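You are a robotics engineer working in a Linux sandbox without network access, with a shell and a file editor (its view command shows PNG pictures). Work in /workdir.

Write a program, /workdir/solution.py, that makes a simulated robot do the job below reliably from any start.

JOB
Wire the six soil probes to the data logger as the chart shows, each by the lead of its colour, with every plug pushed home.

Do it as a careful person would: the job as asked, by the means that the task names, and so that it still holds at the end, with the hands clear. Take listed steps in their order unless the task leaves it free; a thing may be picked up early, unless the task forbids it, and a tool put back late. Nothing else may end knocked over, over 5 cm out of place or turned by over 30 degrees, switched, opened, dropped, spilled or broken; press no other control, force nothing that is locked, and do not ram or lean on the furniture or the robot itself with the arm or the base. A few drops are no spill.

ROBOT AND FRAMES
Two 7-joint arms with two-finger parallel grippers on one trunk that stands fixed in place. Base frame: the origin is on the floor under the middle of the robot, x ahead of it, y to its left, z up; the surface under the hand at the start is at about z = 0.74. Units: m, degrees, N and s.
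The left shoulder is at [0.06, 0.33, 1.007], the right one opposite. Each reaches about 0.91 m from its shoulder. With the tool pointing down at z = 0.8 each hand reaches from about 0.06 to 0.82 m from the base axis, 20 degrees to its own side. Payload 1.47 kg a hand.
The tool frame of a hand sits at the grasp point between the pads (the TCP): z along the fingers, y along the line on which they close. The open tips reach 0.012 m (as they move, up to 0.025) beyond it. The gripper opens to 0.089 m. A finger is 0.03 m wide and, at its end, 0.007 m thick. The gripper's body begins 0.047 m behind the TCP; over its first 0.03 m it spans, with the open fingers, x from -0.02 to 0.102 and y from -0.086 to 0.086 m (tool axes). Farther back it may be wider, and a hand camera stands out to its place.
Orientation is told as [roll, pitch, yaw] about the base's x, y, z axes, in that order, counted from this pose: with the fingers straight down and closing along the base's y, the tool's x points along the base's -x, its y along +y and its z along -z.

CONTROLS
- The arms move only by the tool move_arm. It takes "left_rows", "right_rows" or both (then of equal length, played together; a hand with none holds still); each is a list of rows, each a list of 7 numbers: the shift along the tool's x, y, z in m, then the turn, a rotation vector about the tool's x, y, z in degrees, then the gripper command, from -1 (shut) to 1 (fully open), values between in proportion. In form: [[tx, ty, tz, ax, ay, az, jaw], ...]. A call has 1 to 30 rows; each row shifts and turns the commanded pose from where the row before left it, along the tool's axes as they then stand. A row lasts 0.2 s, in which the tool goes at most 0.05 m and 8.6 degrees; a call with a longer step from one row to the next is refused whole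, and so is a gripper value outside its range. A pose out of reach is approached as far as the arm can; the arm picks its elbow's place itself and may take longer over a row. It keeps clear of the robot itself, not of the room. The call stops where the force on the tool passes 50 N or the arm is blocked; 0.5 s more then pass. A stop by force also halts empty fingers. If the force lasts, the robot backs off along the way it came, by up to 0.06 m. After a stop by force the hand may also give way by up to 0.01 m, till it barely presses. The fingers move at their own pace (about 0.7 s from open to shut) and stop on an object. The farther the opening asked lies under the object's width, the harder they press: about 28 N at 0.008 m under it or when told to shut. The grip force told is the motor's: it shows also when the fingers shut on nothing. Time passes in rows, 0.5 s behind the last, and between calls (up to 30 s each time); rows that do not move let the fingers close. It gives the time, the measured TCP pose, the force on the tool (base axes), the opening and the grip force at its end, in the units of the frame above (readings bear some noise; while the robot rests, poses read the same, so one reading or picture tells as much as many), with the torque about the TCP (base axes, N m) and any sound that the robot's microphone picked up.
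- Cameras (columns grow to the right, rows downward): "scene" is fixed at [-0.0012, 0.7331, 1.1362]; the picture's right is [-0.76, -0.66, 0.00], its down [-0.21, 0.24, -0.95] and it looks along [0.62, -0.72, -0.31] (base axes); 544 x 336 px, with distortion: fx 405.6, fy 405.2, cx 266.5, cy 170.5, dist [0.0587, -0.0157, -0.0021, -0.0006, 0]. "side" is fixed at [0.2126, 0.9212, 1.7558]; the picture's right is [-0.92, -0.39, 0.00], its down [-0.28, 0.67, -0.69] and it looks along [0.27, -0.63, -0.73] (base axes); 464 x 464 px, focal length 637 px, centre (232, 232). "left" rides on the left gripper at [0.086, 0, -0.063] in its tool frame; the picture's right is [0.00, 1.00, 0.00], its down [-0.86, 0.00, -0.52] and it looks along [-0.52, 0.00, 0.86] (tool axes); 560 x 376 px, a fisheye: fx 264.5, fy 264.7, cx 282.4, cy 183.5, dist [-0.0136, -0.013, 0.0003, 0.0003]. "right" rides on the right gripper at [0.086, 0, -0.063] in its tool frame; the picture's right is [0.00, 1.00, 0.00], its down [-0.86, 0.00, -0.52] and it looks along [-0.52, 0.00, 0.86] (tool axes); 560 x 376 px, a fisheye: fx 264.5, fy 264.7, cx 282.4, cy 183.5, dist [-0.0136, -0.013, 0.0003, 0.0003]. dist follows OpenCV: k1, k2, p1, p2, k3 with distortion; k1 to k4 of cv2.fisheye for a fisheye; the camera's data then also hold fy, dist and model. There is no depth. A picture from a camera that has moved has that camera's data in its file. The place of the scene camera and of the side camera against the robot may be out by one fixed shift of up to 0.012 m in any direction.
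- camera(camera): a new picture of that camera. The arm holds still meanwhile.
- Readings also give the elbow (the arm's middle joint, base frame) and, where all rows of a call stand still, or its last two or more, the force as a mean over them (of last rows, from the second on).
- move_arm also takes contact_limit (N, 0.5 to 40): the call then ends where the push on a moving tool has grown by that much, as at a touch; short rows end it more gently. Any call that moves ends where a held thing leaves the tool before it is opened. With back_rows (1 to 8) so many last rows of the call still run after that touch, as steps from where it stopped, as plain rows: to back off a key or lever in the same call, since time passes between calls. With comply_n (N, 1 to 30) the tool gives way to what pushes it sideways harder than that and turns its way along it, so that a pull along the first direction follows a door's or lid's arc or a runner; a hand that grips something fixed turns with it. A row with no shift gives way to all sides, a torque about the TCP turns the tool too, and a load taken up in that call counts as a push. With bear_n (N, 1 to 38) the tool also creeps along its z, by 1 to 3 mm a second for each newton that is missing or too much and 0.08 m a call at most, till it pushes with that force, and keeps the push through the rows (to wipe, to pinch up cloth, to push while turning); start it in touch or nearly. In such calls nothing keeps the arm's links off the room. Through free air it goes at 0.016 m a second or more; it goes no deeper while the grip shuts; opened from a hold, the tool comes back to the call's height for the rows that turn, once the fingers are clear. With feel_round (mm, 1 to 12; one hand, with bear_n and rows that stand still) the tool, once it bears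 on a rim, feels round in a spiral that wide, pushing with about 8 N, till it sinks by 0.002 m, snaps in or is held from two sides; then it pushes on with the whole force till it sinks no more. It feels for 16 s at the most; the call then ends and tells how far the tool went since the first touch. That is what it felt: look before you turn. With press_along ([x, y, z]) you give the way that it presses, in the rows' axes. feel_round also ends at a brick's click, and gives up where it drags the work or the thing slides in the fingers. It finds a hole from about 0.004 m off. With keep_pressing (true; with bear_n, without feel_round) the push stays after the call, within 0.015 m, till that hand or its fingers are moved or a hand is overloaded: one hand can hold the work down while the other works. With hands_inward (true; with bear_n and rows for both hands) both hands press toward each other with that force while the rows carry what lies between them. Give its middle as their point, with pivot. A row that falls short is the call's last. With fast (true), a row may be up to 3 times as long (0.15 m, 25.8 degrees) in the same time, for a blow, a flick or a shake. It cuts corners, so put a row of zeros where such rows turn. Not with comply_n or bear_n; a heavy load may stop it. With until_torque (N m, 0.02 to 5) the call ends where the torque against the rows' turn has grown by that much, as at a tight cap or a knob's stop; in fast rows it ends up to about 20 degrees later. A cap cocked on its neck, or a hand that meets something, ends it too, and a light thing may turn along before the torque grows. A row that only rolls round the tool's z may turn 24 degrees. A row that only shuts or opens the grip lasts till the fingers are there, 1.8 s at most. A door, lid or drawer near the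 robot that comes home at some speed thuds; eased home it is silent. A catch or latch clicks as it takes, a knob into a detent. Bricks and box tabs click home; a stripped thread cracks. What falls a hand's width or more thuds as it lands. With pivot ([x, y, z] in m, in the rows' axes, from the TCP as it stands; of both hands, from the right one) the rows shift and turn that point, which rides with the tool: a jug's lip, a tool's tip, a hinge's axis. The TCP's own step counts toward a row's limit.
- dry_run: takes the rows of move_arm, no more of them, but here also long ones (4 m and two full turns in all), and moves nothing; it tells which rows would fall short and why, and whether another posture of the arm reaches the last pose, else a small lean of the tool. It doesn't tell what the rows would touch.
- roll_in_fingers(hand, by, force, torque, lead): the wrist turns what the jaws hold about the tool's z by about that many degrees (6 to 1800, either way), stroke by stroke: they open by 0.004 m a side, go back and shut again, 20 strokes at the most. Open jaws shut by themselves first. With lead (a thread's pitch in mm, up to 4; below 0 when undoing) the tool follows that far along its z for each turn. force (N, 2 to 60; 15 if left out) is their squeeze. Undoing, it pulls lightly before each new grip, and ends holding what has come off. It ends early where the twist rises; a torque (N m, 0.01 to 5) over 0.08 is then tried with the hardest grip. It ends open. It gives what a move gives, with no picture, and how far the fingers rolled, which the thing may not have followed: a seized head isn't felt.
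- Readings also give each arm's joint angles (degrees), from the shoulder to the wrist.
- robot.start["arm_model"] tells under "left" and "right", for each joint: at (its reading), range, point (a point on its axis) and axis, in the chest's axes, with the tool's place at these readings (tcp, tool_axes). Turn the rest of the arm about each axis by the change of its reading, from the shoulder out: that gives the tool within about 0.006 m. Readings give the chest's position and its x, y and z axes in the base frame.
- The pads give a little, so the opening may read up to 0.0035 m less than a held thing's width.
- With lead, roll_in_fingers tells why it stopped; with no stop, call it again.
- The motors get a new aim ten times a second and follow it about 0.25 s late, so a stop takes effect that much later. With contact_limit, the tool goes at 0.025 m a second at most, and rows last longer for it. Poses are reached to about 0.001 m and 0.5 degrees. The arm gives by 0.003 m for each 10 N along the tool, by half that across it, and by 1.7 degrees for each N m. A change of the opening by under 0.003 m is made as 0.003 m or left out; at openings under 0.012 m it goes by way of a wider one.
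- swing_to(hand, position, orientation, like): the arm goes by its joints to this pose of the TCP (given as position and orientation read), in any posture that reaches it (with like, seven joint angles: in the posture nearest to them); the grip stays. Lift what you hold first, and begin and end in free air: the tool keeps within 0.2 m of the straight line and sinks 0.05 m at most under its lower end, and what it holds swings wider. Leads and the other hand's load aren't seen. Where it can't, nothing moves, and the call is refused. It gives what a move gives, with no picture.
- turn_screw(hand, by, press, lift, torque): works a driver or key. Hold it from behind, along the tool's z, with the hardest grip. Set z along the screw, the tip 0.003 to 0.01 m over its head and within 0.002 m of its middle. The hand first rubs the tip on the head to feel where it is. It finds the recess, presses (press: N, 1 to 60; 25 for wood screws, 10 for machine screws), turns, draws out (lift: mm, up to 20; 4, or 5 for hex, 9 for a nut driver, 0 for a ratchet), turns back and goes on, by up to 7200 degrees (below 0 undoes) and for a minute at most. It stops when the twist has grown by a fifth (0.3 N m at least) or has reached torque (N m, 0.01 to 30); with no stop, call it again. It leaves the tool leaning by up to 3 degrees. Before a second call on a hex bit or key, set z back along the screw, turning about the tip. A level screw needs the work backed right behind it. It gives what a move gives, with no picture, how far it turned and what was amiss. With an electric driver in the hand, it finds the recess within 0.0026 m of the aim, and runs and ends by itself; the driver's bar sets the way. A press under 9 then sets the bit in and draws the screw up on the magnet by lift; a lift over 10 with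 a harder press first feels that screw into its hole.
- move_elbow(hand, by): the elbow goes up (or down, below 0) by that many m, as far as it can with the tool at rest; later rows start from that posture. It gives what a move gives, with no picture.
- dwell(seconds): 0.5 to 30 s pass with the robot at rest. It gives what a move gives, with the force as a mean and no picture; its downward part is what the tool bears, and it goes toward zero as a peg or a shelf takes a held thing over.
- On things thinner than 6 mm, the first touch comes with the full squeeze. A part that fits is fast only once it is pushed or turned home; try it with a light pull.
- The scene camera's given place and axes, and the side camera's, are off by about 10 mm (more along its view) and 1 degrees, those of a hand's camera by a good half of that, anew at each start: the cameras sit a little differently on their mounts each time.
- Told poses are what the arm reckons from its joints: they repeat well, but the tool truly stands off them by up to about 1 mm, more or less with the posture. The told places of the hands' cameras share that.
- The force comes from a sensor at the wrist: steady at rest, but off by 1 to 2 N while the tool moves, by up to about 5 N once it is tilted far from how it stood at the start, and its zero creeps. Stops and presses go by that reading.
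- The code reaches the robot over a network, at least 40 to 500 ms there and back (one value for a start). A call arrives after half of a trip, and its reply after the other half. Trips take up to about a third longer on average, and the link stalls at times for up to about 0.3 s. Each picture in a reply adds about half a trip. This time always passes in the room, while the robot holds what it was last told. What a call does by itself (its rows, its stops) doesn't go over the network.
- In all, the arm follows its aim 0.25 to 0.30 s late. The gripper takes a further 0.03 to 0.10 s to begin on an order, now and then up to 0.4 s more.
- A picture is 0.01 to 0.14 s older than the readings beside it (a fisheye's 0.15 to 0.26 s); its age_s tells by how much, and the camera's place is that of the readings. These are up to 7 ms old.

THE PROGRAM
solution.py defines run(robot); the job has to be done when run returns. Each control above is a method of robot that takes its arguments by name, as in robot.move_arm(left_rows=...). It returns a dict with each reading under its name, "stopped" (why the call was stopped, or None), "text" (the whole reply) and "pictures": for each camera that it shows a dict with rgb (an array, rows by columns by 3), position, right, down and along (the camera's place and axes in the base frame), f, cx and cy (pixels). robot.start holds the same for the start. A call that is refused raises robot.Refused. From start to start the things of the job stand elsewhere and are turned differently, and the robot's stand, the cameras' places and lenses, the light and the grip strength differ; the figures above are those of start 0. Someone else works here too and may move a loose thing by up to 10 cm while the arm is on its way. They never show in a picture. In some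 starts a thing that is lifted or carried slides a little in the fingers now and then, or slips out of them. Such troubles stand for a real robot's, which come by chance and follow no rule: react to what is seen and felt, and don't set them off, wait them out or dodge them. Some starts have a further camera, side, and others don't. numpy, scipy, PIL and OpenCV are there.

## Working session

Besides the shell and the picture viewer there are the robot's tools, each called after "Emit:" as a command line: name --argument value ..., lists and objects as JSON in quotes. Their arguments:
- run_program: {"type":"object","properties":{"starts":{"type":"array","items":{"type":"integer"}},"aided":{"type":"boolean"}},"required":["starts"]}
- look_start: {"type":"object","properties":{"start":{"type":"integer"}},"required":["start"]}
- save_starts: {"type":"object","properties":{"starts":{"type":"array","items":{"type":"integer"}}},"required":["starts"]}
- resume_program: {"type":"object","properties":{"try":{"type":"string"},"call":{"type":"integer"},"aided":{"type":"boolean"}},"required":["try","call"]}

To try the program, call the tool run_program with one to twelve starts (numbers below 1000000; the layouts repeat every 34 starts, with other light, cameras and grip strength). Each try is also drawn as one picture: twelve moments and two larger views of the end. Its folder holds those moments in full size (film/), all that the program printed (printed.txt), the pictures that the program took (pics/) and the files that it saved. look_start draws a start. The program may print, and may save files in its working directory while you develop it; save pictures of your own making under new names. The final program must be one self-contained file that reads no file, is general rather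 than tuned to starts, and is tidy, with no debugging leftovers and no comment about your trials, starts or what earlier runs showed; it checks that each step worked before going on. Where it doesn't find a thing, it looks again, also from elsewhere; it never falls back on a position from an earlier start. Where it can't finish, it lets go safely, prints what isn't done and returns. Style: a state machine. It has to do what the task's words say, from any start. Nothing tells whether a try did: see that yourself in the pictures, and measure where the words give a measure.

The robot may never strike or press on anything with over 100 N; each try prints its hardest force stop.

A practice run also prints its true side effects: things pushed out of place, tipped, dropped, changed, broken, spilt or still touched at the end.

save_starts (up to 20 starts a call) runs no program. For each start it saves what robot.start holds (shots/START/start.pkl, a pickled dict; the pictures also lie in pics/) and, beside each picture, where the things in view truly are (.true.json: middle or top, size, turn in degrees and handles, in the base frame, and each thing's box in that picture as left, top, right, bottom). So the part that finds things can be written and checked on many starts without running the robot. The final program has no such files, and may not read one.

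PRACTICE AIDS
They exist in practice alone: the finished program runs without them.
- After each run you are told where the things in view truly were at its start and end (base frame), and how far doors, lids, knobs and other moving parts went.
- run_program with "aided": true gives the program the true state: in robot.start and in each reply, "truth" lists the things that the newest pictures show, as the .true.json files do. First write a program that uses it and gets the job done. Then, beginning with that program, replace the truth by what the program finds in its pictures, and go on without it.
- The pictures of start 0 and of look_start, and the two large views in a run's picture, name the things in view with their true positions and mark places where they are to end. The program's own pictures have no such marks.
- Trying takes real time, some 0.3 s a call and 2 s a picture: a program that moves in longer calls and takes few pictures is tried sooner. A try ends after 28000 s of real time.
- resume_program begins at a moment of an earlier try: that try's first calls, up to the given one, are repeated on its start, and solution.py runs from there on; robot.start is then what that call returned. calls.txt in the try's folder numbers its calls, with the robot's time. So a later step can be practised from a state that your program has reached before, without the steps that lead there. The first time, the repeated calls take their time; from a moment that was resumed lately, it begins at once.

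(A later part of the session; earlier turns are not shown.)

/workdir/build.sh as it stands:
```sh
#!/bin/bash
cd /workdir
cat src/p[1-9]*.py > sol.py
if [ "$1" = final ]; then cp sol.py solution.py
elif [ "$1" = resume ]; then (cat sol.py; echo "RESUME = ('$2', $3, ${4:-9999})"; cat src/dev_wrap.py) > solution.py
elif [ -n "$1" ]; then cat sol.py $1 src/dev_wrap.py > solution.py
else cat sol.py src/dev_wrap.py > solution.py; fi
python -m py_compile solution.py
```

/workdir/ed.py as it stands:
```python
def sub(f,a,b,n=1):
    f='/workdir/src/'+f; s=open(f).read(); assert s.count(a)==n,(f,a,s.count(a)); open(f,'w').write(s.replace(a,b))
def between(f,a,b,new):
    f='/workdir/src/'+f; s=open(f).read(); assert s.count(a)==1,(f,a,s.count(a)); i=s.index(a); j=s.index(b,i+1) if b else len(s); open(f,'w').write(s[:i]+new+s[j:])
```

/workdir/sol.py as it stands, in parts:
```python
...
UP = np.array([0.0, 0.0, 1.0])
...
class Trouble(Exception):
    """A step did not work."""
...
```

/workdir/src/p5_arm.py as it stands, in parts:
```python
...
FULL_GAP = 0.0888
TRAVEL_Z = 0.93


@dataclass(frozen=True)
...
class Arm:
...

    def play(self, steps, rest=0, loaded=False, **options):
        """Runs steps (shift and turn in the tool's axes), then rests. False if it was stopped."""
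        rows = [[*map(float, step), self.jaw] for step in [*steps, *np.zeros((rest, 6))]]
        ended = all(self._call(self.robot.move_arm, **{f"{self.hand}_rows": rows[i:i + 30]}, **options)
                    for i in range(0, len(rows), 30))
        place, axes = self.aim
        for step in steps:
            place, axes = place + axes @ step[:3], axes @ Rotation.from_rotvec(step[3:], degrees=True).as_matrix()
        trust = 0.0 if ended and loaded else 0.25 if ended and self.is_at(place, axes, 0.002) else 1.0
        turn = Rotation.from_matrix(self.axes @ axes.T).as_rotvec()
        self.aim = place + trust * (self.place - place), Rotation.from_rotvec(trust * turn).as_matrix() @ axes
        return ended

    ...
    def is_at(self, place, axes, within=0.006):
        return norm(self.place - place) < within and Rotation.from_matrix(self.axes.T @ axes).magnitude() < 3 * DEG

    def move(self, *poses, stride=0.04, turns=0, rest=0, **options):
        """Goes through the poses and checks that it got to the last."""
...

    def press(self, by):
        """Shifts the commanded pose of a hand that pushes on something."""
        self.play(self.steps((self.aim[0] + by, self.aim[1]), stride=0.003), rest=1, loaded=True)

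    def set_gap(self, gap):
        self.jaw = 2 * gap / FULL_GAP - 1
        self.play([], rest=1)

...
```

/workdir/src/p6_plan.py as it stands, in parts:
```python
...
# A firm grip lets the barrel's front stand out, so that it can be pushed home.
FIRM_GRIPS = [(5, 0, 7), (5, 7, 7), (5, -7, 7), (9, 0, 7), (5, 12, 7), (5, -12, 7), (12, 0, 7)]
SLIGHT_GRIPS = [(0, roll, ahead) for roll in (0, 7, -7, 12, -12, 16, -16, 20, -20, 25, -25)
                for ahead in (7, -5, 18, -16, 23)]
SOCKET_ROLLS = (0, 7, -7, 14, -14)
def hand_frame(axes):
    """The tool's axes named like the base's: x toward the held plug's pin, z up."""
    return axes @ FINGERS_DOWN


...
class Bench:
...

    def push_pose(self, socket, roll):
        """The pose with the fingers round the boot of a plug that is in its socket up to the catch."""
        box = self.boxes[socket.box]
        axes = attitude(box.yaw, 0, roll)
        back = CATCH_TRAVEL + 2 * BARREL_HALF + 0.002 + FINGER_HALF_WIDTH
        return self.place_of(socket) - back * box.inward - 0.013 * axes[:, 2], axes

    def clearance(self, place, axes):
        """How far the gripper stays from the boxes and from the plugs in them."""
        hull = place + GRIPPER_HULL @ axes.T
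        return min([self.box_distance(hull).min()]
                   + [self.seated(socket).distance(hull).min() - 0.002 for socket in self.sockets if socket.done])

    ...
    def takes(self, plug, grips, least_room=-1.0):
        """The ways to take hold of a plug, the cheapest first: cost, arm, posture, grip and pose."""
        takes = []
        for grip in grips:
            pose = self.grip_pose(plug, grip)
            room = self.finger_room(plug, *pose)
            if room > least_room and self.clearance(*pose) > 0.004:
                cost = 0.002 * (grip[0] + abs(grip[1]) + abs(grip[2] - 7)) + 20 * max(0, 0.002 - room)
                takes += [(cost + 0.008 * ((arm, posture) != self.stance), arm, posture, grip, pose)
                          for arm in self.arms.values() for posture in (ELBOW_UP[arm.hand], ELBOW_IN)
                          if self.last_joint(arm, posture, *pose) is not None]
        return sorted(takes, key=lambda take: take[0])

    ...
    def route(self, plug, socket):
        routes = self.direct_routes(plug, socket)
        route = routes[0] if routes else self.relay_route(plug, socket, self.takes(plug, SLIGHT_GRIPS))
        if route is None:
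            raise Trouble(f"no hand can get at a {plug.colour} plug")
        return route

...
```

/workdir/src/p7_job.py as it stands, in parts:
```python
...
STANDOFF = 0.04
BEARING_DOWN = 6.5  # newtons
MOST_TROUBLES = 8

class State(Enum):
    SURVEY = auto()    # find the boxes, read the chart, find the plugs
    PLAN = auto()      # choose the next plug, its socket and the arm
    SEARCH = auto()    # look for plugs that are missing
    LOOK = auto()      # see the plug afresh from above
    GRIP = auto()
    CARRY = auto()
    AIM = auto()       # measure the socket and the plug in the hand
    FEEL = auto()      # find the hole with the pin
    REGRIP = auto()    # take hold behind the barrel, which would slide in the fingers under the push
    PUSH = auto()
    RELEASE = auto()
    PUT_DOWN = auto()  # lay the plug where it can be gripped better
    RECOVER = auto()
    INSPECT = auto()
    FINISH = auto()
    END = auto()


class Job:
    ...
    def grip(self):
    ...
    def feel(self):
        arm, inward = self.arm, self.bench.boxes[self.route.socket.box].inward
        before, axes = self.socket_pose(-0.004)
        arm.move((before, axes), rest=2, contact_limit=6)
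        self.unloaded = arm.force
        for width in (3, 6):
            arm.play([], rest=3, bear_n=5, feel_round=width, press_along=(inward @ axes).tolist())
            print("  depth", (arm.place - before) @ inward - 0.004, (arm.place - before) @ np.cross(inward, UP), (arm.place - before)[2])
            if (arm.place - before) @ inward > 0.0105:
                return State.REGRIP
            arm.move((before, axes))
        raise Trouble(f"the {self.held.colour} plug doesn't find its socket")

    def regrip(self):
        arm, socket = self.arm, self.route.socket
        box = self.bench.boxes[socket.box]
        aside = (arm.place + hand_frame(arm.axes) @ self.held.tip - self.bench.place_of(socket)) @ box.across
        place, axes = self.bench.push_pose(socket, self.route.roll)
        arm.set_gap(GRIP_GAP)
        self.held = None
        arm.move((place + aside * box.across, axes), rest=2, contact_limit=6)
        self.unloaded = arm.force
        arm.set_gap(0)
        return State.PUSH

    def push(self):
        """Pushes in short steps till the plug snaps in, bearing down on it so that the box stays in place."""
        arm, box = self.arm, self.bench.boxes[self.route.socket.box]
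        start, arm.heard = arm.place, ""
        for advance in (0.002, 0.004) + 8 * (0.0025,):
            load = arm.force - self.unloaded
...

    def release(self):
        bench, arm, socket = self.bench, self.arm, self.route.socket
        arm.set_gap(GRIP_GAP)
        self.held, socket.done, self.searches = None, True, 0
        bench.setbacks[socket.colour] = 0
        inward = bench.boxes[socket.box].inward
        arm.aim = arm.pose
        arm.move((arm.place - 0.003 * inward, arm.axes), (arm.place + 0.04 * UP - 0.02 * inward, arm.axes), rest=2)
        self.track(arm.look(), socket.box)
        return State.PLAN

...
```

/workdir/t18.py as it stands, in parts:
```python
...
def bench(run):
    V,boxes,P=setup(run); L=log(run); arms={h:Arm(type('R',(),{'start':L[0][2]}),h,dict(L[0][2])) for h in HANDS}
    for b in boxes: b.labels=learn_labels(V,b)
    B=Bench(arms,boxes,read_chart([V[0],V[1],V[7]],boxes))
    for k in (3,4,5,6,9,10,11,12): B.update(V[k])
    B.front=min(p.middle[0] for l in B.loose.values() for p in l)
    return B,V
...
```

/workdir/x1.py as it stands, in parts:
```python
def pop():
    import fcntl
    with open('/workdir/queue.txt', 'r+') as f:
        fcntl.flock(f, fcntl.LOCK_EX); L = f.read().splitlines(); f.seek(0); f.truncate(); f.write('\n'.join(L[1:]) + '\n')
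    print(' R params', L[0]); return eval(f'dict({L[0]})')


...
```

```bash
cd /workdir; grep -hv '^  #' runs/05[234]*/out.txt
```

```text
 R params st=('022_start29',68),w=6,n=2,F=(8,8,8,9,9,9,10,10)
 R felt [11.1 -0.3  0.8] [0. 0. 0.] F [-0.9  0.2  0.1] M [-0.02  0.01  0.  ] ang [-0.1 -1.1 -0.1]  centre [ 0. -1.  0.]
 R 8.0 [ 1.1  0.2 -0.1] F [-8.6 -0.6  1.5] M [ 0.01 -0.04  0.02] ang [ 0.  -1.1 -0.4] 
 R 8.0 [ 2.8 -0.2  0. ] F [-9.5 -0.5  2. ] M [-0.   -0.01  0.01] ang [ 0.  -1.2 -0.1] 
 R 8.0 [ 2.9 -0.3 -0.2] F [-6.7 -0.9  0.1] M [ 0.04  0.01 -0.  ] ang [ 0.2 -0.9 -0.1] 
 R 9.0 [ 3.3 -0.5  0. ] F [-10.    0.6   1.8] M [-0.01 -0.02  0.01] ang [ 0.5 -1.2 -0.2] 
 R 9.0 [ 3.5 -0.4 -0.1] F [-9.2 -0.1  1.3] M [-0.03  0.   -0.01] ang [ 0.3 -1.1  0. ] 
 R 9.0 [ 5.3 -0.3  0.1] F [-7.5 -0.5  1. ] M [0.01 0.01 0.02] ang [ 0.2 -1.2 -0.2] 
 R 10.0 [ 7.1 -0.2  0.2] F [-7.5  0.2 -1.4] M [ 0.   -0.07 -0.04] ang [ 0.5 -1.2 -0.3] heard: snap [-0.1  0.  -0.3] 23.7
 R socket moved [-0.   0.3  0. ]
 R params st=('022_start29',68),w=4,n=3,F=(8,8,8,9,9,9,10,10)
 R felt [13.3  0.1  1.7] [0. 0. 0.] F [-0.8  0.8  0. ] M [-0.03  0.    0.01] ang [-1.1 -3.3  0.4]  centre [ 0. -1.  0.]
 R 8.0 [0.3 0.  0.1] F [-7.8 -0.4  1.3] M [-0.03  0.01  0.04] ang [-1.2 -3.5  0.2] 
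 R 8.0 [0.6 0.  0. ] F [-8.9 -1.7  1.5] M [-0.02 -0.04  0.07] ang [-1.  -3.7  0.3] 
 R 8.0 [ 0.9 -0.5 -0.2] F [-9.2  0.1  1.3] M [-0.02 -0.01 -0.02] ang [ 0.  -3.5 -0.1] 
 R 9.0 [ 1.1 -0.2 -0.1] F [-8.5  0.1  1.2] M [-0.02  0.    0.  ] ang [-0.3 -3.5  0.3] 
 R 9.0 [ 1.3 -0.3 -0.1] F [-9.2 -0.1  1.7] M [-0.02 -0.    0.  ] ang [-0.4 -3.5  0.3] 
 R 9.0 [ 2.6 -0.3 -0.2] F [-9.3 -0.5  1.3] M [-0.02 -0.03 -0.02] ang [-0.4 -3.5  0. ] 
 R 10.0 [ 5.2 -0.5 -0.5] F [-9.1  0.1  1.4] M [-0.01 -0.03  0.01] ang [-0.4 -3.1  0. ] heard: snap [-0.1 -0.1 -0.4] 23.2
 R socket moved [0.3 0.5 0.1]
 R params st=('022_start29',68),w=8,n=2,F=(7,7,7,8,8,8,9,9,10)
 R felt [11.9 -0.5  1.4] [0. 0. 0.] F [-2.5  0.  -0.3] M [-0.04  0.03 -0.01] ang [-0.2 -1.5  0.4]  centre [ 0. -1.  0.]
 R 7.0 [ 0.6  0.3 -0.1] F [-7.1 -0.7  1.5] M [-0.04  0.02 -0.02] ang [-0.4 -1.6  0.3] 
 R 7.0 [1.1 0.4 0.2] F [-6.7 -0.2  1.4] M [-0.06  0.04 -0.01] ang [-0.6 -2.1  0.2] 
 R 7.0 [1.4 0.2 0.2] F [-5.7  0.3  1.5] M [-0.05 -0.01  0.03] ang [-0.8 -2.4  0.6] 
 R 8.0 [1.8 0.1 0.2] F [-7.4 -1.   0.7] M [-0.01  0.01 -0.04] ang [-0.3 -2.5  0.1] 
 R 8.0 [2.1 0.1 0.4] F [-7.8 -0.   0.6] M [-0.    0.01  0.  ] ang [-0.6 -2.7  0.5] 
 R 8.0 [2.3 0.2 0.4] F [-6.3  0.2 -0.5] M [ 0.01 -0.04  0.  ] ang [-0.7 -2.7  0.3] 
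 R 9.0 [2.5 0.1 0.1] F [-7.2 -0.1  0.3] M [ 0.01  0.05 -0.01] ang [-0.6 -2.5  0.4] 
 R 9.0 [4.1 0.4 0. ] F [-5.8  1.1 -0.4] M [-0.03  0.03 -0.02] ang [-0.8 -2.8  0.3] 
 R 10.0 [6.8 0.4 0.2] F [-9.2 -0.3  0.2] M [-0.01 -0.03  0.02] ang [-0.8 -3.4  0.4] heard: snap [-0.1 -0.1 -0.4] 24.1
 R socket moved [0.3 0.4 0. ]
```

```bash
cd /workdir
cat ed.py; cat src/p2_sockets.py src/p3_plugs.py
```

```text
def sub(f,a,b,n=1):
    f='/workdir/src/'+f; s=open(f).read(); assert s.count(a)==n,(f,a,s.count(a)); open(f,'w').write(s.replace(a,b))
def between(f,a,b,new):
    f='/workdir/src/'+f; s=open(f).read(); assert s.count(a)==1,(f,a,s.count(a)); i=s.index(a); j=s.index(b,i+1) if b else len(s); open(f,'w').write(s[:i]+new+s[j:])
# ---------------------------------------------------------------- the logger and the planters

TABLE_Z = 0.74
SOCKET_HEIGHT = 0.045
LABEL_HEIGHT = 0.022  # over the socket
FACE_STEP = 0.0005
LOGGER = 1  # the boxes are listed from left to right


@dataclass
class Box:
    """The logger or a planter: its socket row's middle, and the yaw of the way into the sockets."""
    kind: str
    middle: np.ndarray
    yaw: float
    labels: list = field(default_factory=list)

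    SHAPES = {  # sockets, their pitch, and the width, depth and height over all
        "logger": (6, 0.045, 0.285, 0.11, 0.088),
        "planter": (3, 0.070, 0.200, 0.11, 0.135),
    }

    @property
    def inward(self):
        return heading(self.yaw)

    @property
    def across(self):
        return heading(self.yaw - np.pi / 2)

    @property
    def sockets(self):
        count, pitch = self.SHAPES[self.kind][:2]
        return self.middle + np.outer((np.arange(count) - (count - 1) / 2) * pitch, self.across)

    @property
    def marks(self):
        """The sockets, then their labels."""
        return np.vstack([self.sockets, self.sockets + LABEL_HEIGHT * UP])

    def moved(self, change):
        return replace(self, middle=self.middle + change[:3], yaw=self.yaw + change[3])

    def face(self, centre, half):
        """A square grid of points on the face."""
        span = np.arange(-round(half / FACE_STEP), round(half / FACE_STEP) + 1) * FACE_STEP
        return grid(centre, self.across, -UP, span, span)

    def distance(self, points):
        """How far the points are from the box; below zero inside it."""
        size = np.array(self.SHAPES[self.kind][2:])
        centre = self.middle + self.inward * size[1] / 2 + UP * (size[2] / 2 - SOCKET_HEIGHT)
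        beyond = np.abs((points - centre) @ np.column_stack([self.across, self.inward, UP])) - size / 2
        return norm(np.maximum(beyond, 0)) + np.minimum(beyond.max(-1), 0)


def likeness(image, model):
    match = cv2.matchTemplate(image.astype(np.float32), model.astype(np.float32), cv2.TM_CCOEFF_NORMED)
    return np.pad(np.nan_to_num(match), len(model) // 2)


def ring_likeness(patch, kind, step):
    """How much each place of a head-on picture of a box's face looks like a socket's ring."""
    half = round(0.0105 / step)
    radius = np.hypot(*np.mgrid[-half:half + 1, -half:half + 1]) * step
    ring, hole = (expit((r - radius) / 0.0007) for r in (0.008, 0.0026))
    if kind == "logger":
        image, model = patch.mean(2) / (patch.mean() + 1), ring - hole
    else:
        log = np.log(patch + 8)
        image = np.dstack([log[..., 0] - log[..., 2], 0.6 * log[..., 0]])
        model = np.dstack([ring - 0.6 * hole, -0.2 * ring - 0.6 * hole])
    return likeness(image, model)


def find_boxes(view, kind):
    """All boxes of a kind whose whole socket row is in view, the clearest first."""
    z = TABLE_Z + SOCKET_HEIGHT
    rings = []
    for x in np.arange(view.place[0] + 0.1, 0.88, 0.04):
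        points = grid(np.array([x, view.place[1], z]), heading(-np.pi / 2), -UP,
                      np.arange(-0.5, 0.5, 0.001), np.arange(-0.04, 0.04, 0.001))
        match = ring_likeness(view.sample(points), kind, 0.001)
        for peak in zip(*np.nonzero((match > 0.62) & (match == maximum_filter(match, 9)))):
            ray = points[peak] - view.place
            place = view.place + ray * (z - view.place[2]) / ray[2]
            if abs(place[0] - x) < 0.03:
                rings.append((match[peak], place))
    scores, places = [], []
    for score, place in sorted(rings, key=lambda ring: -ring[0]):
        if all(norm(place - other) > 0.008 for other in places):
            scores.append(score)
            places.append(place)
    count, pitch = Box.SHAPES[kind][:2]
    found = []
    for first in places:
        for last in places:
            span = last - first
            yaw = np.arctan2(span[0], -span[1])
            if abs(norm(span) / (pitch * (count - 1)) - 1) < 0.1 and abs(yaw) < 45 * DEG:
                misses = norm(np.linspace(first, last, count)[:, None] - np.array(places))
                if misses.min(1).max() < 0.006:
                    found.append((np.take(scores, misses.argmin(1)).mean(), Box(kind, (first + last) / 2, yaw)))
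    return [box for _, box in sorted(found, key=lambda entry: -entry[0])]


def find_mark(view, box, place, reach, label=None):
    """The pixel of the socket ring, or of the given label, within reach of its expected place, or None."""
    ray = place - view.place
    if not view.shows(place) or unit(ray) @ box.inward < 0.4 or norm(ray) > 0.6:
        return None
    points = box.face(place, reach + 0.0125)
    patch = view.sample(points)
    match = ring_likeness(patch, box.kind, FACE_STEP) if label is None else likeness(patch.mean(2), label)
    i, j = np.unravel_index(match.argmax(), match.shape)
    if match[i, j] < (0.72 if label is None else 0.82) or match[i - 1:i + 2, j - 1:j + 2].min() <= 0:
        return None
    down, right = ((a - c) / (2 * (a - 2 * b + c) - 1e-9)
                   for a, b, c in (match[i - 1:i + 2, j], match[i, j - 1:j + 2]))
    return view.pixel(points[i, j] + FACE_STEP * (right * box.across - down * UP))


def find_marks(view, box, reach, filled=()):
    """The numbers and the pixels of those of the box's marks that the view shows."""
    models = [None] * len(box.sockets) + box.labels
    pixels = [None if i in filled else find_mark(view, box, place, reach, model)
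              for i, (place, model) in enumerate(zip(box.marks, models))]
    seen = [i for i, pixel in enumerate(pixels) if pixel is not None]
    return seen, np.array([pixels[i] for i in seen]).reshape(-1, 2)


def learn_labels(views, box):
    """Pictures of the labels over the sockets, which stay in sight when the sockets are filled."""
    labels = []
    for socket in box.sockets:
        patches = [view.sample(box.face(socket + LABEL_HEIGHT * UP, 0.012)).mean(2)
                   for view in views if find_mark(view, box, socket, 0.002) is not None]
        if not patches:
            raise Trouble(f"a socket of a {box.kind} is not in sight")
        labels.append(np.median([(patch - patch.mean()) / (patch.std() + 1) for patch in patches], 0))
    return labels


def track_box(view, box, filled):
    """The box where the view shows it, if that is near where it was. Else None."""
    change = np.zeros(4)

    def misses(change):
        return view.pixel(box.moved(change).marks[seen]) - pixels

    for reach in (0.014, 0.004):
        seen, pixels = find_marks(view, box.moved(change), reach, filled)
        if len(seen) < 2:
            return None
        change = least_squares(lambda x: np.r_[misses(x).ravel() / 0.4, x / [0.01, 0.01, 0.0005, 0.02]],
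                               change, loss="soft_l1", x_scale=0.001).x
    return box.moved(change) if np.median(norm(misses(change))) < 1.2 else None


def search_box(view, box):
    """The box at the place round about where its row of labels fits best."""
    best, found = 0, box
    offsets = np.round((box.sockets - box.middle) @ box.across * 1000).astype(int)
    sideways = np.arange(-0.27, 0.27, 0.001)
    for ahead in np.arange(-0.12, 0.121, 0.005):
        for turn in np.arange(-30, 31, 6) * DEG:
            guess = box.moved([*ahead * box.inward, turn])
            strip = view.sample(grid(guess.middle + LABEL_HEIGHT * UP, guess.across, -UP, sideways,
                                     np.arange(-0.015, 0.0151, 0.001))).mean(2)
            match = sum(np.roll(likeness(strip, label[::2, ::2]).max(0), -offset)
                        for label, offset in zip(box.labels, offsets))
            if match.max() > best:
                best, found = match.max(), guess.moved([*sideways[match.argmax()] * guess.across, 0])
    return found


def calibrate(views, boxes):
    """Fits the boxes' places and the cameras' mounts to all views.

    Returns the boxes, the mounts by hand, and for each view the misses of its rings in pixels.
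    """
    def unpack(x):
        mounts = dict(zip(HANDS, x[:12].reshape(2, 6)))
        for view in views:
            view.remount(mounts[view.hand])
        return [box.moved(change) for box, change in zip(boxes, x[12:].reshape(-1, 4))], mounts

    def misses(x):
        sockets = [box.sockets for box in unpack(x)[0]]
        return [np.vstack([view.pixel(row[seen]) - pixels for row, (seen, pixels) in zip(sockets, found)])
                for view, found in zip(views, rings)]

    def residuals(x):
        return np.r_[np.vstack(misses(x)).ravel() / 0.4, x[:12] / np.tile(np.repeat([0.006, 0.012], 3), 2),
                     x[12:] / 0.05]

    x = np.zeros(12 + 4 * len(boxes))
    for reach in (0.016, 0.006, 0.003):
        fitted = unpack(x)[0]
        rings = [[find_marks(view, box, reach) for box in fitted] for view in views]
        x = least_squares(residuals, x, loss="cauchy", x_scale=0.001).x
    return *unpack(x), [norm(miss) for miss in misses(x)]


# ---------------------------------------------------------------- the plugs

BARREL_RADIUS = 0.0065
BARREL_HALF = 0.014
BOOT_LENGTH = 0.010
PIN_LENGTH = 0.014
PLUG_PROFILE = np.array([  # along the plug, and its radius there
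    [-0.02, 0.0045], [-0.01, 0.007], [-0.003, 0.007], [0.003, 0.007], [0.01, 0.007], [0.02, 0.003], [0.026, 0.003]])
MAP_STEP = 0.0015
HUES = {  # log(red / green) and log(blue / green), counted from the grey of the table
    "red": (0.86, -0.07), "yellow": (0.10, -0.82), "green": (-0.57, -0.46),
    "blue": (-0.45, 0.57), "purple": (0.45, 0.75), "white": (0.0, 0.0),
}


@dataclass
class Plug:
    """The middle of a plug's barrel and the way that its pin points."""
    colour: str
    middle: np.ndarray
    yaw: float
    rise: float = 0.0
    score: float = 0.0
    crowding: float = 0.0  # the share of the fingers' places beside it that other leads take up

    @property
    def axis(self):
        return heading(self.yaw, self.rise)

    @property
    def tip(self):
        return self.middle + self.axis * (BARREL_HALF + PIN_LENGTH)

    def distance(self, points):
        """How far the points are from the plug's boot, barrel and pin."""
        spine = self.middle + np.outer(PLUG_PROFILE[:, 0], self.axis)
        return (norm(points[..., None, :] - spine) - PLUG_PROFILE[:, 1]).min(-1)

    def moved(self, change):
        """Shifted forward, to the left and up, then turned by a yaw and a rise."""
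        shift = np.column_stack([heading(self.yaw), heading(self.yaw + np.pi / 2), UP]) @ change[:3]
        return replace(self, middle=self.middle + shift, yaw=wrap(self.yaw + change[3]), rise=self.rise + change[4])

    def seen_from(self, place, frame):
        """The plug in the frame that has this origin and these axes."""
        x, y, z = self.axis @ frame
        return replace(self, middle=(self.middle - place) @ frame, yaw=np.arctan2(y, x), rise=np.arcsin(z))

    def outline(self, eye, rays, blur):
        """How far each ray meets the plug's colour (barrel and cable), and how far its black boot."""
        slope = rays @ self.axis
        steep = np.sqrt(1 - slope ** 2)
        offset = self.middle - eye
        nearest = (slope * (rays @ offset) - offset @ self.axis) / steep ** 2
        miss = np.abs(np.cross(rays, self.axis) @ offset) / steep

        def meets(start, end, radius):
            inside = np.sqrt(np.maximum(radius ** 2 - miss ** 2, 0)) * np.abs(slope)
            return (expit((radius - miss) / blur) * expit(((nearest - start) * steep + inside) / blur)
                    * expit(((end - nearest) * steep + inside) / blur))

        back = -BARREL_HALF - BOOT_LENGTH
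        barrel = meets(-BARREL_HALF, BARREL_HALF, BARREL_RADIUS)
        boot = meets(back, -BARREL_HALF, np.interp(nearest, [back, -BARREL_HALF], [0.003, 0.0045]))
        cable = meets(back - 0.02, back, 0.002)
        from_behind = slope > 0
        boot = boot * (1 - np.where(from_behind, cable, barrel))
        return np.maximum(barrel, cable) * (1 - boot), boot


def disc(diameter, step):
    size = 2 * round(diameter / step / 2) + 1
    return cv2.getStructuringElement(cv2.MORPH_ELLIPSE, (size, size))


def ramp(values, low, high):
    return np.clip((values - low) / (high - low), 0, 1).astype(np.float32)


def table_grid(boxes):
    """Points over the table in front of the boxes, as high as the axis of a lying plug."""
    middle = boxes[LOGGER].middle - (SOCKET_HEIGHT - BARREL_RADIUS) * UP
    return grid(middle, heading(0), heading(np.pi / 2), np.arange(-0.33, 0.06, MAP_STEP), np.arange(-0.54, 0.54, MAP_STEP))


def open_table(view, points, boxes):
    """Which points the view shows steeply enough, and with no box in the way."""
    back = view.place - points
    visible = view.shows(points) & (unit(back)[..., 2] > 0.55)
    for box in boxes:
        for height in np.arange(0, 0.14, 0.025):
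            visible &= box.distance(points + back * height / back[..., 2:]) > 0.004
    return visible


def colour_maps(view, points, step):
    """For a level grid of points: how far each shows each lead's colour, and the black of a boot."""
    log = (np.log(view.sample(points) + 6) - view.grey).astype(np.float32)
    red, blue = log[..., 0] - log[..., 1], log[..., 2] - log[..., 1]
    maps = {}
    for colour, (hue_red, hue_blue) in HUES.items():
        strength = hue_red ** 2 + hue_blue ** 2
        if strength:
            along, aside = red * hue_red + blue * hue_blue, red * hue_blue - blue * hue_red
            maps[colour] = ramp((along - np.abs(aside)) / strength, 0.1, 0.7)
    light = cv2.GaussianBlur(log.mean(2), (0, 0), 0.0005 / step)
    around = cv2.medianBlur((50 * np.clip(light + 3, 0, 5)).astype(np.uint8), len(disc(0.04, step))) / 50 - 3
    maps["white"] = (ramp(cv2.morphologyEx(light, cv2.MORPH_TOPHAT, disc(0.021, step)), 0.06, 0.25)
                     * ramp(light - around, 0.02, 0.14) * ramp(np.hypot(red, blue), 0.4, 0.25))
    dark = cv2.morphologyEx(log.max(2), cv2.MORPH_BLACKHAT, disc(0.017, step))
    maps["black"] = ramp(dark, 0.3, 1.1) * ramp(np.hypot(red, blue), 0.9, 0.4)
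    return maps


def distinct(plugs):
    """The best seen of the plugs that stand for the same thing, the best first."""
    kept = []
    for plug in sorted(plugs, key=lambda plug: -plug.score):
        if all(norm(plug.middle - other.middle) > 0.0125 for other in kept):
            kept.append(plug)
    return kept


def find_plugs(maps, points, step, colour):
    """The plugs of a colour in the maps of a grid whose columns follow x and whose rows follow y."""
    own, others = maps[colour], sum(maps[name] for name in HUES if name != colour)
    rows, columns = np.nonzero(cv2.GaussianBlur(own, (0, 0), 0.003 / step) > 0.6)
    yaws = np.arange(0, 2 * np.pi, 10 * DEG)

    def share(image, along, aside):
        """For each place and yaw: a map's mean at these millimetres along and beside the plug."""
        offsets = np.add.outer(along, 1j * np.array(aside)).ravel() * np.exp(1j * yaws)[:, None] / (1000 * step)
        spots = np.round((columns + 1j * rows)[:, None, None] + offsets)
        return image[np.clip(spots.imag.astype(int), 0, points.shape[0] - 1),
                     np.clip(spots.real.astype(int), 0, points.shape[1] - 1)].mean(-1)

    barrel = share(own, np.linspace(-12, 12, 7), [-4, 0, 4])
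    spill = (share(own, np.linspace(-12, 12, 5), [-11, 11]) + share(own, [-21, 21], [-5, 5])) / 2
    boot = 0.4 + 0.5 * ramp(share(maps["black"], [-22, -20, -18], [-1.5, 1.5]), 0.1, 0.7)
    scores = barrel * (1 - spill) * (boot + 0.1 * share(own, [-29, -33], [0]))
    crowding = share(others, np.linspace(-22, 10, 5), [-16, -12, -8, 8, 12, 16])
    return distinct([Plug(colour, points[rows[i], columns[i]], wrap(yaws[k]), 0.0, scores[i, k], crowding[i, k])
                     for i, k in enumerate(scores.argmax(1)) if scores[i, k] > 0.5])


def fit_plug(views, plug, leeway):
    """Fits the plug's outline to the views. `leeway` is how far off it may be, as in Plug.moved.

    The score of the result is the share of the expected colour and black that the views show.
    """
    step, patches = 0.0006, []
    for view in views:
        points = grid(plug.middle, plug.axis, heading(plug.yaw + np.pi / 2),
                      np.arange(-0.05, 0.04, step), np.arange(-0.025, 0.025, step))
        maps, window = colour_maps(view, points, step), np.s_[21:-9, 20:-20]
        blur = 0.6 * norm(plug.middle - view.place) / view.focal[0]
        patches.append((view.place, unit(points[window] - view.place), blur,
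                        np.array([maps[plug.colour][window], maps["black"][window]])))

    def compare(change):
        return [(np.array(plug.moved(change).outline(*sight)), seen) for *sight, seen in patches]

    def residuals(change):
        return np.r_[np.concatenate([(drawn - seen).ravel() for drawn, seen in compare(change)]), 2 * change / leeway]

    change = least_squares(residuals, np.zeros(5), x_scale=[0.001] * 3 + [0.05] * 2, ftol=1e-4, max_nfev=25).x
    shares = [(drawn * seen).sum((1, 2)) / (drawn ** 2).sum((1, 2)) for drawn, seen in compare(change)]
    return replace(plug.moved(change), score=float(np.min(np.array(shares) @ [0.7, 0.3])))
```

```bash
cd /workdir && cut -c1-200 runs/052*/out.txt | sed "s/ q \[[^]]*\]//" | tail -16
```

```text
  #12 move_ l 8 [0.5554, 0.2672, 0.8061] [0.0, -3.8, -1.3] F [-9.3, 0.2, 1.0] gap 0.0128 t 169.5 
  #13 move_ l 3 [0.5553, 0.2673, 0.806] [-0.3, -4.0, -1.3] F [-5.4, -0.1, -0.5] gap 0.0128 t 170.9 
  #14 move_ l 8 [0.5572, 0.2672, 0.8063] [-0.2, -3.7, -1.4] F [-7.6, -0.3, 0.7] gap 0.0128 t 173.2 
  #15 move_ l 3 [0.5572, 0.2671, 0.8063] [-0.1, -3.6, -1.3] F [-9.1, 0.5, 1.2] gap 0.0128 t 174.5 
  #16 move_ l 8 [0.559, 0.2673, 0.8064] [-0.3, -3.7, -1.1] F [-7.6, 0.4, -1.7] gap 0.0128 t 176.8 >> heard: snap
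 R 8.0 [ 1.1  0.2 -0.1] F [-8.6 -0.6  1.5] M [ 0.01 -0.04  0.02] ang [ 0.  -1.1 -0.4] 
 R 8.0 [ 2.8 -0.2  0. ] F [-9.5 -0.5  2. ] M [-0.   -0.01  0.01] ang [ 0.  -1.2 -0.1] 
 R 8.0 [ 2.9 -0.3 -0.2] F [-6.7 -0.9  0.1] M [ 0.04  0.01 -0.  ] ang [ 0.2 -0.9 -0.1] 
 R 9.0 [ 3.3 -0.5  0. ] F [-10.    0.6   1.8] M [-0.01 -0.02  0.01] ang [ 0.5 -1.2 -0.2] 
 R 9.0 [ 3.5 -0.4 -0.1] F [-9.2 -0.1  1.3] M [-0.03  0.   -0.01] ang [ 0.3 -1.1  0. ] 
 R 9.0 [ 5.3 -0.3  0.1] F [-7.5 -0.5  1. ] M [0.01 0.01 0.02] ang [ 0.2 -1.2 -0.2] 
 R 10.0 [ 7.1 -0.2  0.2] F [-7.5  0.2 -1.4] M [ 0.   -0.07 -0.04] ang [ 0.5 -1.2 -0.3] heard: snap [-0.1  0.  -0.3] 23.7
  #17 move_ l 1 [0.559, 0.2673, 0.8065] [-0.3, -3.7, -1.1] F [0.1, 0.1, -0.1] gap 0.0216 t 178.3 
  #18 move_ l 5 [0.5419, 0.2676, 0.8468] [-0.1, -4.2, -1.1] F [0.1, 0.0, 0.1] gap 0.0216 t 180.1 
  #19 camera left
 R socket moved [-0.   0.3  0. ]
```

```bash
cd /workdir && cat > e.py <<'EOF'
from ed import *
between('p5_arm.py', '    def press(self, by):', '    def set_gap', '''    def press(self, along, force, **options):
        """Pushes along a direction with a force, as told by the sensor."""
        self.play(options.pop("steps", []), bear_n=float(force), press_along=(along @ self.axes).tolist(), **options)
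        self.aim = self.pose

    def twist(self, point, along, force, ease):
        """Pushes along a line through the point while it turns to and fro about that line.

        `ease` shifts the hand across the line meanwhile.
        """
        axes = self.axes
        steps = [[*ease @ axes / len(TWIST), *angle * along @ axes] for angle in TWIST]
        self.press(along, force, steps=steps, pivot=((point - self.place) @ axes).tolist())

''')
sub('p5_arm.py', 'TRAVEL_Z = 0.93\n', 'TRAVEL_Z = 0.93\nTWIST = (6, 6, -6, -6, -6, -6, 6, 6)  # degrees a row\n')
sub('p5_arm.py', 'def play(self, steps, rest=0, loaded=False, **options):', 'def play(self, steps, rest=0, **options):')
sub('p5_arm.py', 'trust = 0.0 if ended and loaded else 0.25 if ended and self.is_at(place, axes, 0.002) else 1.0', 'trust = 0.25 if ended and self.is_at(place, axes, 0.002) else 1.0')
between('p6_plan.py', '    def push_pose(self', '    def clearance', '')
sub('p6_plan.py', 'FIRM_GRIPS = [(5, 0, 7), (5, 7, 7), (5, -7, 7), (9, 0, 7), (5, 12, 7), (5, -12, 7), (12, 0, 7)]',
    'FIRM_GRIPS = [(7, 0, 9), (7, 7, 9), (7, -7, 9), (12, 0, 9), (7, 12, 9), (7, -12, 9)]')
sub('p6_plan.py', 'abs(grip[2] - 7)', 'abs(grip[2] - 9)')
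sub('p6_plan.py', 'for ahead in (7, -5, 18, -16, 23)]', 'for ahead in (9, -5, 18, -16, 23)]')
sub('p7_job.py', 'BEARING_DOWN = 6.5  # newtons\nMOST_TROUBLES = 8', 'PUSHES = (10, 10, 10.5, 11, 11, 11.5, 12, 13, 14)  # newtons\nMOST_TROUBLES = 20')
sub('p7_job.py', '    REGRIP = auto()    # take hold behind the barrel, which would slide in the fingers under the push\n', '')
between('p7_job.py', '        for width in (3, 6):', '    def release(self):', '''        for width in (3, 6):
            arm.press(inward, 5, rest=3, feel_round=width)
            print("  depth", (arm.place - before) @ inward - 0.004, (arm.place - before) @ np.cross(inward, UP), (arm.place - before)[2])
            if (arm.place - before) @ inward > 0.0105:
                return State.PUSH
            arm.move((before, axes))
        raise Trouble(f"the {self.held.colour} plug doesn't find its socket")

    def push(self):
        """Pushes till the plug snaps home. Twisted to and fro, it goes in with less force than would shift the box."""
        arm, box = self.arm, self.bench.boxes[self.route.socket.box]
        start, arm.heard = arm.place, ""
        pin = start + hand_frame(arm.axes) @ self.held.tip
        for force in PUSHES:
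            load = arm.force - self.unloaded
            ease = (load @ box.across) * box.across + (load[2] - (force - 7)) * UP
            arm.twist(pin, box.inward, force - self.unloaded @ box.inward, np.clip(ease / 3500, -0.001, 0.001))
            print("  push", force, (arm.place - start) * 1000, arm.force - self.unloaded)
            if "snap" in arm.heard:
                return State.RELEASE
            if (arm.place - start) @ box.inward > 0.0095:
                break
        raise Trouble(f"the {self.route.socket.colour} plug doesn't go home")

''')
EOF
python e.py && ./build.sh
```

```text
(no output)
```

Emit:
run_program --starts '[0,25,29,36]'

```text
start 0: the program ran to its end; ended at 1262 s after 503 calls; force stops 0; side effects: none; picture: runs/055_start0/film.png
truly, at the start (base frame, m): probe lead middle [0.404, 0.375, 0.74]; probe plug middle [0.433, 0.2, 0.746], turned -166.0 degrees; probe plug middle [0.465, 0.25, 0.747], turned -176.0 degrees; probe lead middle [0.588, 0.433, 0.742]; probe plug middle [0.529, 0.284, 0.746], turned 105.0 degrees; probe plug middle [0.566, 0.274, 0.746], turned 48.0 degrees; probe lead middle [0.492, 0.281, 0.744]; probe plug middle [0.523, 0.131, 0.746], turned 22.0 degrees; probe plug middle [0.563, 0.129, 0.746], turned 23.0 degrees; probe lead middle [0.423, -0.098, 0.742]; probe plug middle [0.425, 0.063, 0.746], turned 0.0 degrees; probe plug middle [0.463, 0.058, 0.746], turned 165.0 degrees; probe lead middle [0.551, -0.173, 0.743]; probe plug middle [0.515, -0.012, 0.746], turned 10.0 degrees; probe plug middle [0.538, -0.018, 0.746], turned 9.0 degrees; probe lead middle [0.58, -0.108, 0.746]
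truly, at the end (base frame, m): probe lead middle [0.465, 0.404, 0.751]; probe plug middle [0.638, 0.435, 0.785], turned -70.0 degrees; probe plug middle [0.436, 0.223, 0.747], turned 166.0 degrees; probe lead middle [0.524, 0.271, 0.758]; probe plug middle [0.689, 0.21, 0.785], turned 94.0 degrees; probe plug middle [0.663, 0.37, 0.785], turned 113.0 degrees; probe lead middle [0.541, 0.178, 0.758]; probe plug middle [0.686, 0.075, 0.785], turned -96.0 degrees; probe plug middle [0.687, 0.304, 0.785], turned -104.0 degrees; probe lead middle [0.548, 0.018, 0.76]; probe plug middle [0.673, -0.1, 0.785], turned -101.0 degrees; probe plug middle [0.686, 0.12, 0.785], turned -84.0 degrees; probe lead middle [0.54, -0.166, 0.745]; probe plug middle [0.515, -0.012, 0.747], turned 45.0 degrees; probe plug middle [0.532, -0.005, 0.747], turned -93.0 degrees; probe lead middle [0.559, -0.099, 0.764]
 beside the white plug
GRIP: the fingers don't get down beside the red plug
GRIP: the fingers don't get down beside the white plug
GRIP: the fingers don't get down beside the white plug
GRIP: the fingers don't get down beside the red plug
GRIP: the fingers don't get down beside the red plug
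GRIP: the fingers don't get down beside the white plug
GRIP: the fingers don't get down beside the red plug
 3 not done 504 calls 1186 s

start 25: the program ran to its end; ended at 1461 s after 603 calls; force stops 0; side effects: none; picture: runs/055_start25/film.png
truly, at the start (base frame, m): probe lead middle [0.442, 0.325, 0.743]; probe plug middle [0.404, 0.168, 0.746], turned 170.0 degrees; probe plug middle [0.441, 0.166, 0.746], turned -179.0 degrees; probe lead middle [0.45, 0.186, 0.742]; probe plug middle [0.441, 0.026, 0.746], turned 106.0 degrees; probe plug middle [0.479, 0.028, 0.746], turned 39.0 degrees; probe lead middle [0.565, 0.286, 0.742]; probe plug middle [0.56, 0.127, 0.746], turned 170.0 degrees; probe plug middle [0.598, 0.127, 0.746], turned 10.0 degrees; probe lead middle [0.435, -0.29, 0.743]; probe plug middle [0.389, -0.132, 0.746], turned -171.0 degrees; probe plug middle [0.431, -0.133, 0.746], turned 7.0 degrees; probe lead middle [0.585, -0.154, 0.744]; probe plug middle [0.565, 0.003, 0.746], turned 4.0 degrees; probe plug middle [0.603, 0.004, 0.746], turned 178.0 degrees; probe lead middle [0.543, -0.245, 0.742]
truly, at the end (base frame, m): probe lead middle [0.374, 0.322, 0.742]; probe plug middle [0.534, 0.322, 0.747], turned -84.0 degrees; probe plug middle [0.428, 0.169, 0.747], turned -173.0 degrees; probe lead middle [0.492, 0.221, 0.763]; probe plug middle [0.601, 0.276, 0.785], turned 99.0 degrees; probe plug middle [0.643, 0.125, 0.784], turned 93.0 degrees; probe lead middle [0.489, 0.078, 0.755]; probe plug middle [0.64, -0.011, 0.785], turned 87.0 degrees; probe plug middle [0.614, 0.207, 0.785], turned 115.0 degrees; probe lead middle [0.5, -0.066, 0.76]; probe plug middle [0.626, -0.192, 0.785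], turned 76.0 degrees; probe plug middle [0.643, 0.034, 0.785], turned -79.0 degrees; probe lead middle [0.564, -0.231, 0.756]; probe plug middle [0.633, -0.101, 0.785], turned -44.0 degrees; probe plug middle [0.613, -0.261, 0.785], turned -105.0 degrees; probe lead middle [0.555, -0.234, 0.756]
lanter are not in sight
AIM: the sockets of a planter are not in sight
AIM: the sockets of a planter are not in sight
AIM: the sockets of a planter are not in sight
AIM: the sockets of a planter are not in sight
AIM: the sockets of a planter are not in sight
AIM: the sockets of a planter are not in sight
AIM: the sockets of a planter are not in sight
AIM: the sockets of a planter are not in sight
 3 not done 604 calls 1339 s

start 29: the program ran to its end; ended at 1108 s after 449 calls; force stops 0; side effects: none; picture: runs/055_start29/film.png
truly, at the start (base frame, m): probe lead middle [0.387, 0.315, 0.744]; probe plug middle [0.321, 0.168, 0.746], turned 4.0 degrees; probe plug middle [0.361, 0.156, 0.746], turned 19.0 degrees; probe lead middle [0.466, 0.474, 0.743]; probe plug middle [0.433, 0.317, 0.747], turned -45.0 degrees; probe plug middle [0.471, 0.314, 0.746], turned 132.0 degrees; probe lead middle [0.38, 0.313, 0.744]; probe plug middle [0.433, 0.164, 0.746], turned -158.0 degrees; probe plug middle [0.469, 0.177, 0.746], turned -158.0 degrees; probe lead middle [0.377, -0.094, 0.743]; probe plug middle [0.337, 0.068, 0.746], turned -172.0 degrees; probe plug middle [0.375, 0.06, 0.746], turned 6.0 degrees; probe lead middle [0.446, -0.118, 0.742]; probe plug middle [0.419, 0.041, 0.746], turned 127.0 degrees; probe plug middle [0.456, 0.043, 0.746], turned 25.0 degrees; probe lead middle [0.52, -0.099, 0.742]
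truly, at the end (base frame, m): probe lead middle [0.438, 0.324, 0.752]; probe plug middle [0.319, 0.164, 0.747], turned 162.0 degrees; probe plug middle [0.613, 0.23, 0.784], turned -120.0 degrees; probe lead middle [0.498, 0.393, 0.758]; probe plug middle [0.599, 0.432, 0.785], turned 91.0 degrees; probe plug middle [0.633, 0.272, 0.785], turned 80.0 degrees; probe lead middle [0.456, 0.29, 0.758]; probe plug middle [0.594, 0.143, 0.785], turned -115.0 degrees; probe plug middle [0.598, 0.362, 0.785], turned -94.0 degrees; probe lead middle [0.456, 0.095, 0.759]; probe plug middle [0.573, -0.04, 0.785], turned -93.0 degrees; probe plug middle [0.603, 0.186, 0.785], turned 68.0 degrees; probe lead middle [0.425, -0.156, 0.751]; probe plug middle [0.421, 0.015, 0.747], turned 4.0 degrees; probe plug middle [0.562, -0.109, 0.785], turned -82.0 degrees; probe lead middle [0.502, -0.152, 0.749]
arm was stopped on its way
AIM: the sockets of a planter are not in sight
GRIP: the fingers don't get down beside the purple plug
PLAN: no hand can get at a green plug
PLAN: no hand can get at a green plug
PLAN: no hand can get at a green plug
PLAN: no hand can get at a green plug
PUSH: the blue plug doesn't go home
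PUSH: the blue plug doesn't go home
PUT_DOWN: the left arm was stopped on its way
 6 not done 450 calls 1175 s

start 36: the program ran to its end; ended at 1026 s after 420 calls; force stops 0; side effects: none; picture: runs/055_start36/film.png
truly, at the start (base frame, m): probe lead middle [0.486, 0.359, 0.744]; probe plug middle [0.382, 0.238, 0.746], turned 153.0 degrees; probe plug middle [0.417, 0.213, 0.747], turned 171.0 degrees; probe lead middle [0.459, 0.228, 0.742]; probe plug middle [0.431, 0.065, 0.746], turned 30.0 degrees; probe plug middle [0.469, 0.072, 0.746], turned 18.0 degrees; probe lead middle [0.551, 0.283, 0.745]; probe plug middle [0.547, 0.123, 0.746], turned -1.0 degrees; probe plug middle [0.58, 0.128, 0.746], turned 7.0 degrees; probe lead middle [0.357, -0.219, 0.742]; probe plug middle [0.375, -0.059, 0.746], turned -13.0 degrees; probe plug middle [0.412, -0.068, 0.746], turned -13.0 degrees; probe lead middle [0.481, -0.295, 0.742]; probe plug middle [0.482, -0.134, 0.746], turned 3.0 degrees; probe plug middle [0.52, -0.139, 0.746], turned 150.0 degrees; probe lead middle [0.554, -0.21, 0.742]
truly, at the end (base frame, m): probe lead middle [0.486, 0.359, 0.744]; probe plug middle [0.382, 0.238, 0.746], turned 153.0 degrees; probe plug middle [0.417, 0.213, 0.747], turned 171.0 degrees; probe lead middle [0.459, 0.228, 0.742]; probe plug middle [0.431, 0.065, 0.746], turned 30.0 degrees; probe plug middle [0.469, 0.072, 0.746], turned 18.0 degrees; probe lead middle [0.551, 0.283, 0.745]; probe plug middle [0.547, 0.123, 0.746], turned -1.0 degrees; probe plug middle [0.58, 0.128, 0.746], turned 7.0 degrees; probe lead middle [0.348, -0.216, 0.738]; probe plug middle [0.37, -0.058, 0.747], turned -13.0 degrees; probe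 plug middle [0.407, -0.067, 0.747], turned -13.0 degrees; probe lead middle [0.445, -0.269, 0.743]; probe plug middle [0.596, -0.209, 0.747], turned -116.0 degrees; probe plug middle [0.522, -0.14, 0.746], turned -19.0 degrees; probe lead middle [0.555, -0.303, 0.751]
lanter are not in sight
AIM: the sockets of a planter are not in sight
AIM: the sockets of a planter are not in sight
AIM: the sockets of a planter are not in sight
AIM: the sockets of a planter are not in sight
AIM: the sockets of a planter are not in sight
AIM: the sockets of a planter are not in sight
AIM: the sockets of a planter are not in sight
AIM: the sockets of a planter are not in sight
 11 not done 421 calls 924 s
```

```bash
cd /workdir
cat > st.sh <<'EOF'
#!/bin/bash
# compact state log: st.sh RUN
awk '/^  #/{n=$1; next} /^ == (LOOK|CARRY|AIM|FEEL|RELEASE|PLAN|PUSH|RECOVER)/{next} /^  (held|push|depth)/{next} {print n, $0}' /workdir/runs/$1*/out.txt | sed 's/ (cpu.*//; s/  */ /g' | cut -c1-${2:-170}
EOF
chmod +x st.sh; for s in 0 25 29 36; do grep -h '  push\|  depth' runs/055_start$s/out.txt | awk '/depth/{printf "\nd %.1f %.1f %.1f:", $2*1000,$3*1000,$4*1000; next} {gsub(/[][]/," "); printf " %s>%.1f", $2, $3}'; echo; done
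```

```text
d 10.9 -0.3 1.1: 10>1.9 10>2.4 10.5>6.4
d 8.8 0.0 0.3: 10>2.0 10>3.9 10.5>6.0
d 9.5 -0.4 1.3: 10>1.5 10>3.0 10.5>5.9
d 9.0 0.4 0.3: 10>1.7 10>2.3 10.5>6.3
d 10.6 0.2 0.6: 10>0.4 10>1.0 10.5>1.3 11>3.1 11>5.1
d 9.0 0.6 2.0: 10>2.8 10>3.9 10.5>8.0
d 10.2 0.3 -3.2: 10>0.1 10>0.1 10.5>0.1 11>0.1 11>0.1 11.5>0.8 12>1.5 13>1.9 14>2.6
d 10.1 0.7 0.6: 10>1.4 10>5.4
d 8.9 -0.0 0.3: 10>1.2 10>1.9 10.5>2.4 11>5.5
d 9.0 0.9 1.4: 10>0.0 10>0.1 10.5>0.1 11>0.2 11>0.2 11.5>0.2 12>0.2 13>0.2 14>0.2
d 8.6 -0.0 0.8: 10>1.5 10>2.5 10.5>4.1 11>7.6

d 9.4 0.8 0.5: 10>1.2 10>1.7 10.5>2.1 11>2.7 11>3.1 11.5>4.6 12>7.2
d 7.4 0.6 0.5: 10>1.0 10>2.1 10.5>2.8 11>3.7 11>6.9
d 9.0 -0.0 -0.1: 10>1.5 10>2.7 10.5>5.6
d 10.6 0.5 -0.0: 10>0.9 10>4.3
d 7.7 0.7 -0.3: 10>1.7 10>2.3 10.5>6.2
d 9.4 0.6 -0.3: 10>2.1 10>6.2
d 8.8 1.4 -2.7: 10>8.5 10>12.2
d 11.3 -0.5 0.8: 10>1.4 10>2.0 10.5>5.8
d 9.5 0.9 1.4: 10>2.4 10>6.5
d 9.8 0.3 0.5: 10>2.2 10>2.7 10.5>4.0 11>7.6

d 7.0 -0.0 1.2: 10>1.8 10>3.3 10.5>6.5
d 9.1 1.0 0.6: 10>1.8 10>2.6 10.5>4.1 11>7.0
d 11.1 -0.9 0.4: 10>2.1 10>2.7 10.5>6.5
d 11.0 1.0 1.3: 10>0.8 10>1.7 10.5>4.3
d 9.4 0.3 -1.4: 10>1.1 10>1.4 10.5>1.8 11>2.1 11>2.3 11.5>2.3 12>2.5 13>3.4 14>4.5
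d 6.9 0.6 1.1: 10>5.0 10>8.5 10.5>12.0
d 6.4 0.3 0.6:
d 7.0 -0.2 1.1: 10>4.4 10>8.4 10.5>12.6
d 7.8 0.3 0.7: 10>4.8 10>8.0 10.5>9.7
d 6.9 0.2 0.5: 10>3.6 10>5.1 10.5>8.1 11>11.5
d 11.4 0.2 -2.3: 10>1.5 10>1.8 10.5>2.2 11>2.5 11>2.9 11.5>5.6 12>7.2
d 7.5 -0.0 0.8: 10>1.3 10>1.7 10.5>4.6
d 7.7 1.2 -0.3: 10>2.2 10>4.4 10.5>6.0 11>9.0 11>11.3
d 8.0 0.2 0.1: 10>2.1 10>3.8 10.5>4.9 11>6.9 11>8.8 11.5>11.5

d 8.5 1.3 -0.3: 10>1.5 10>4.0
```

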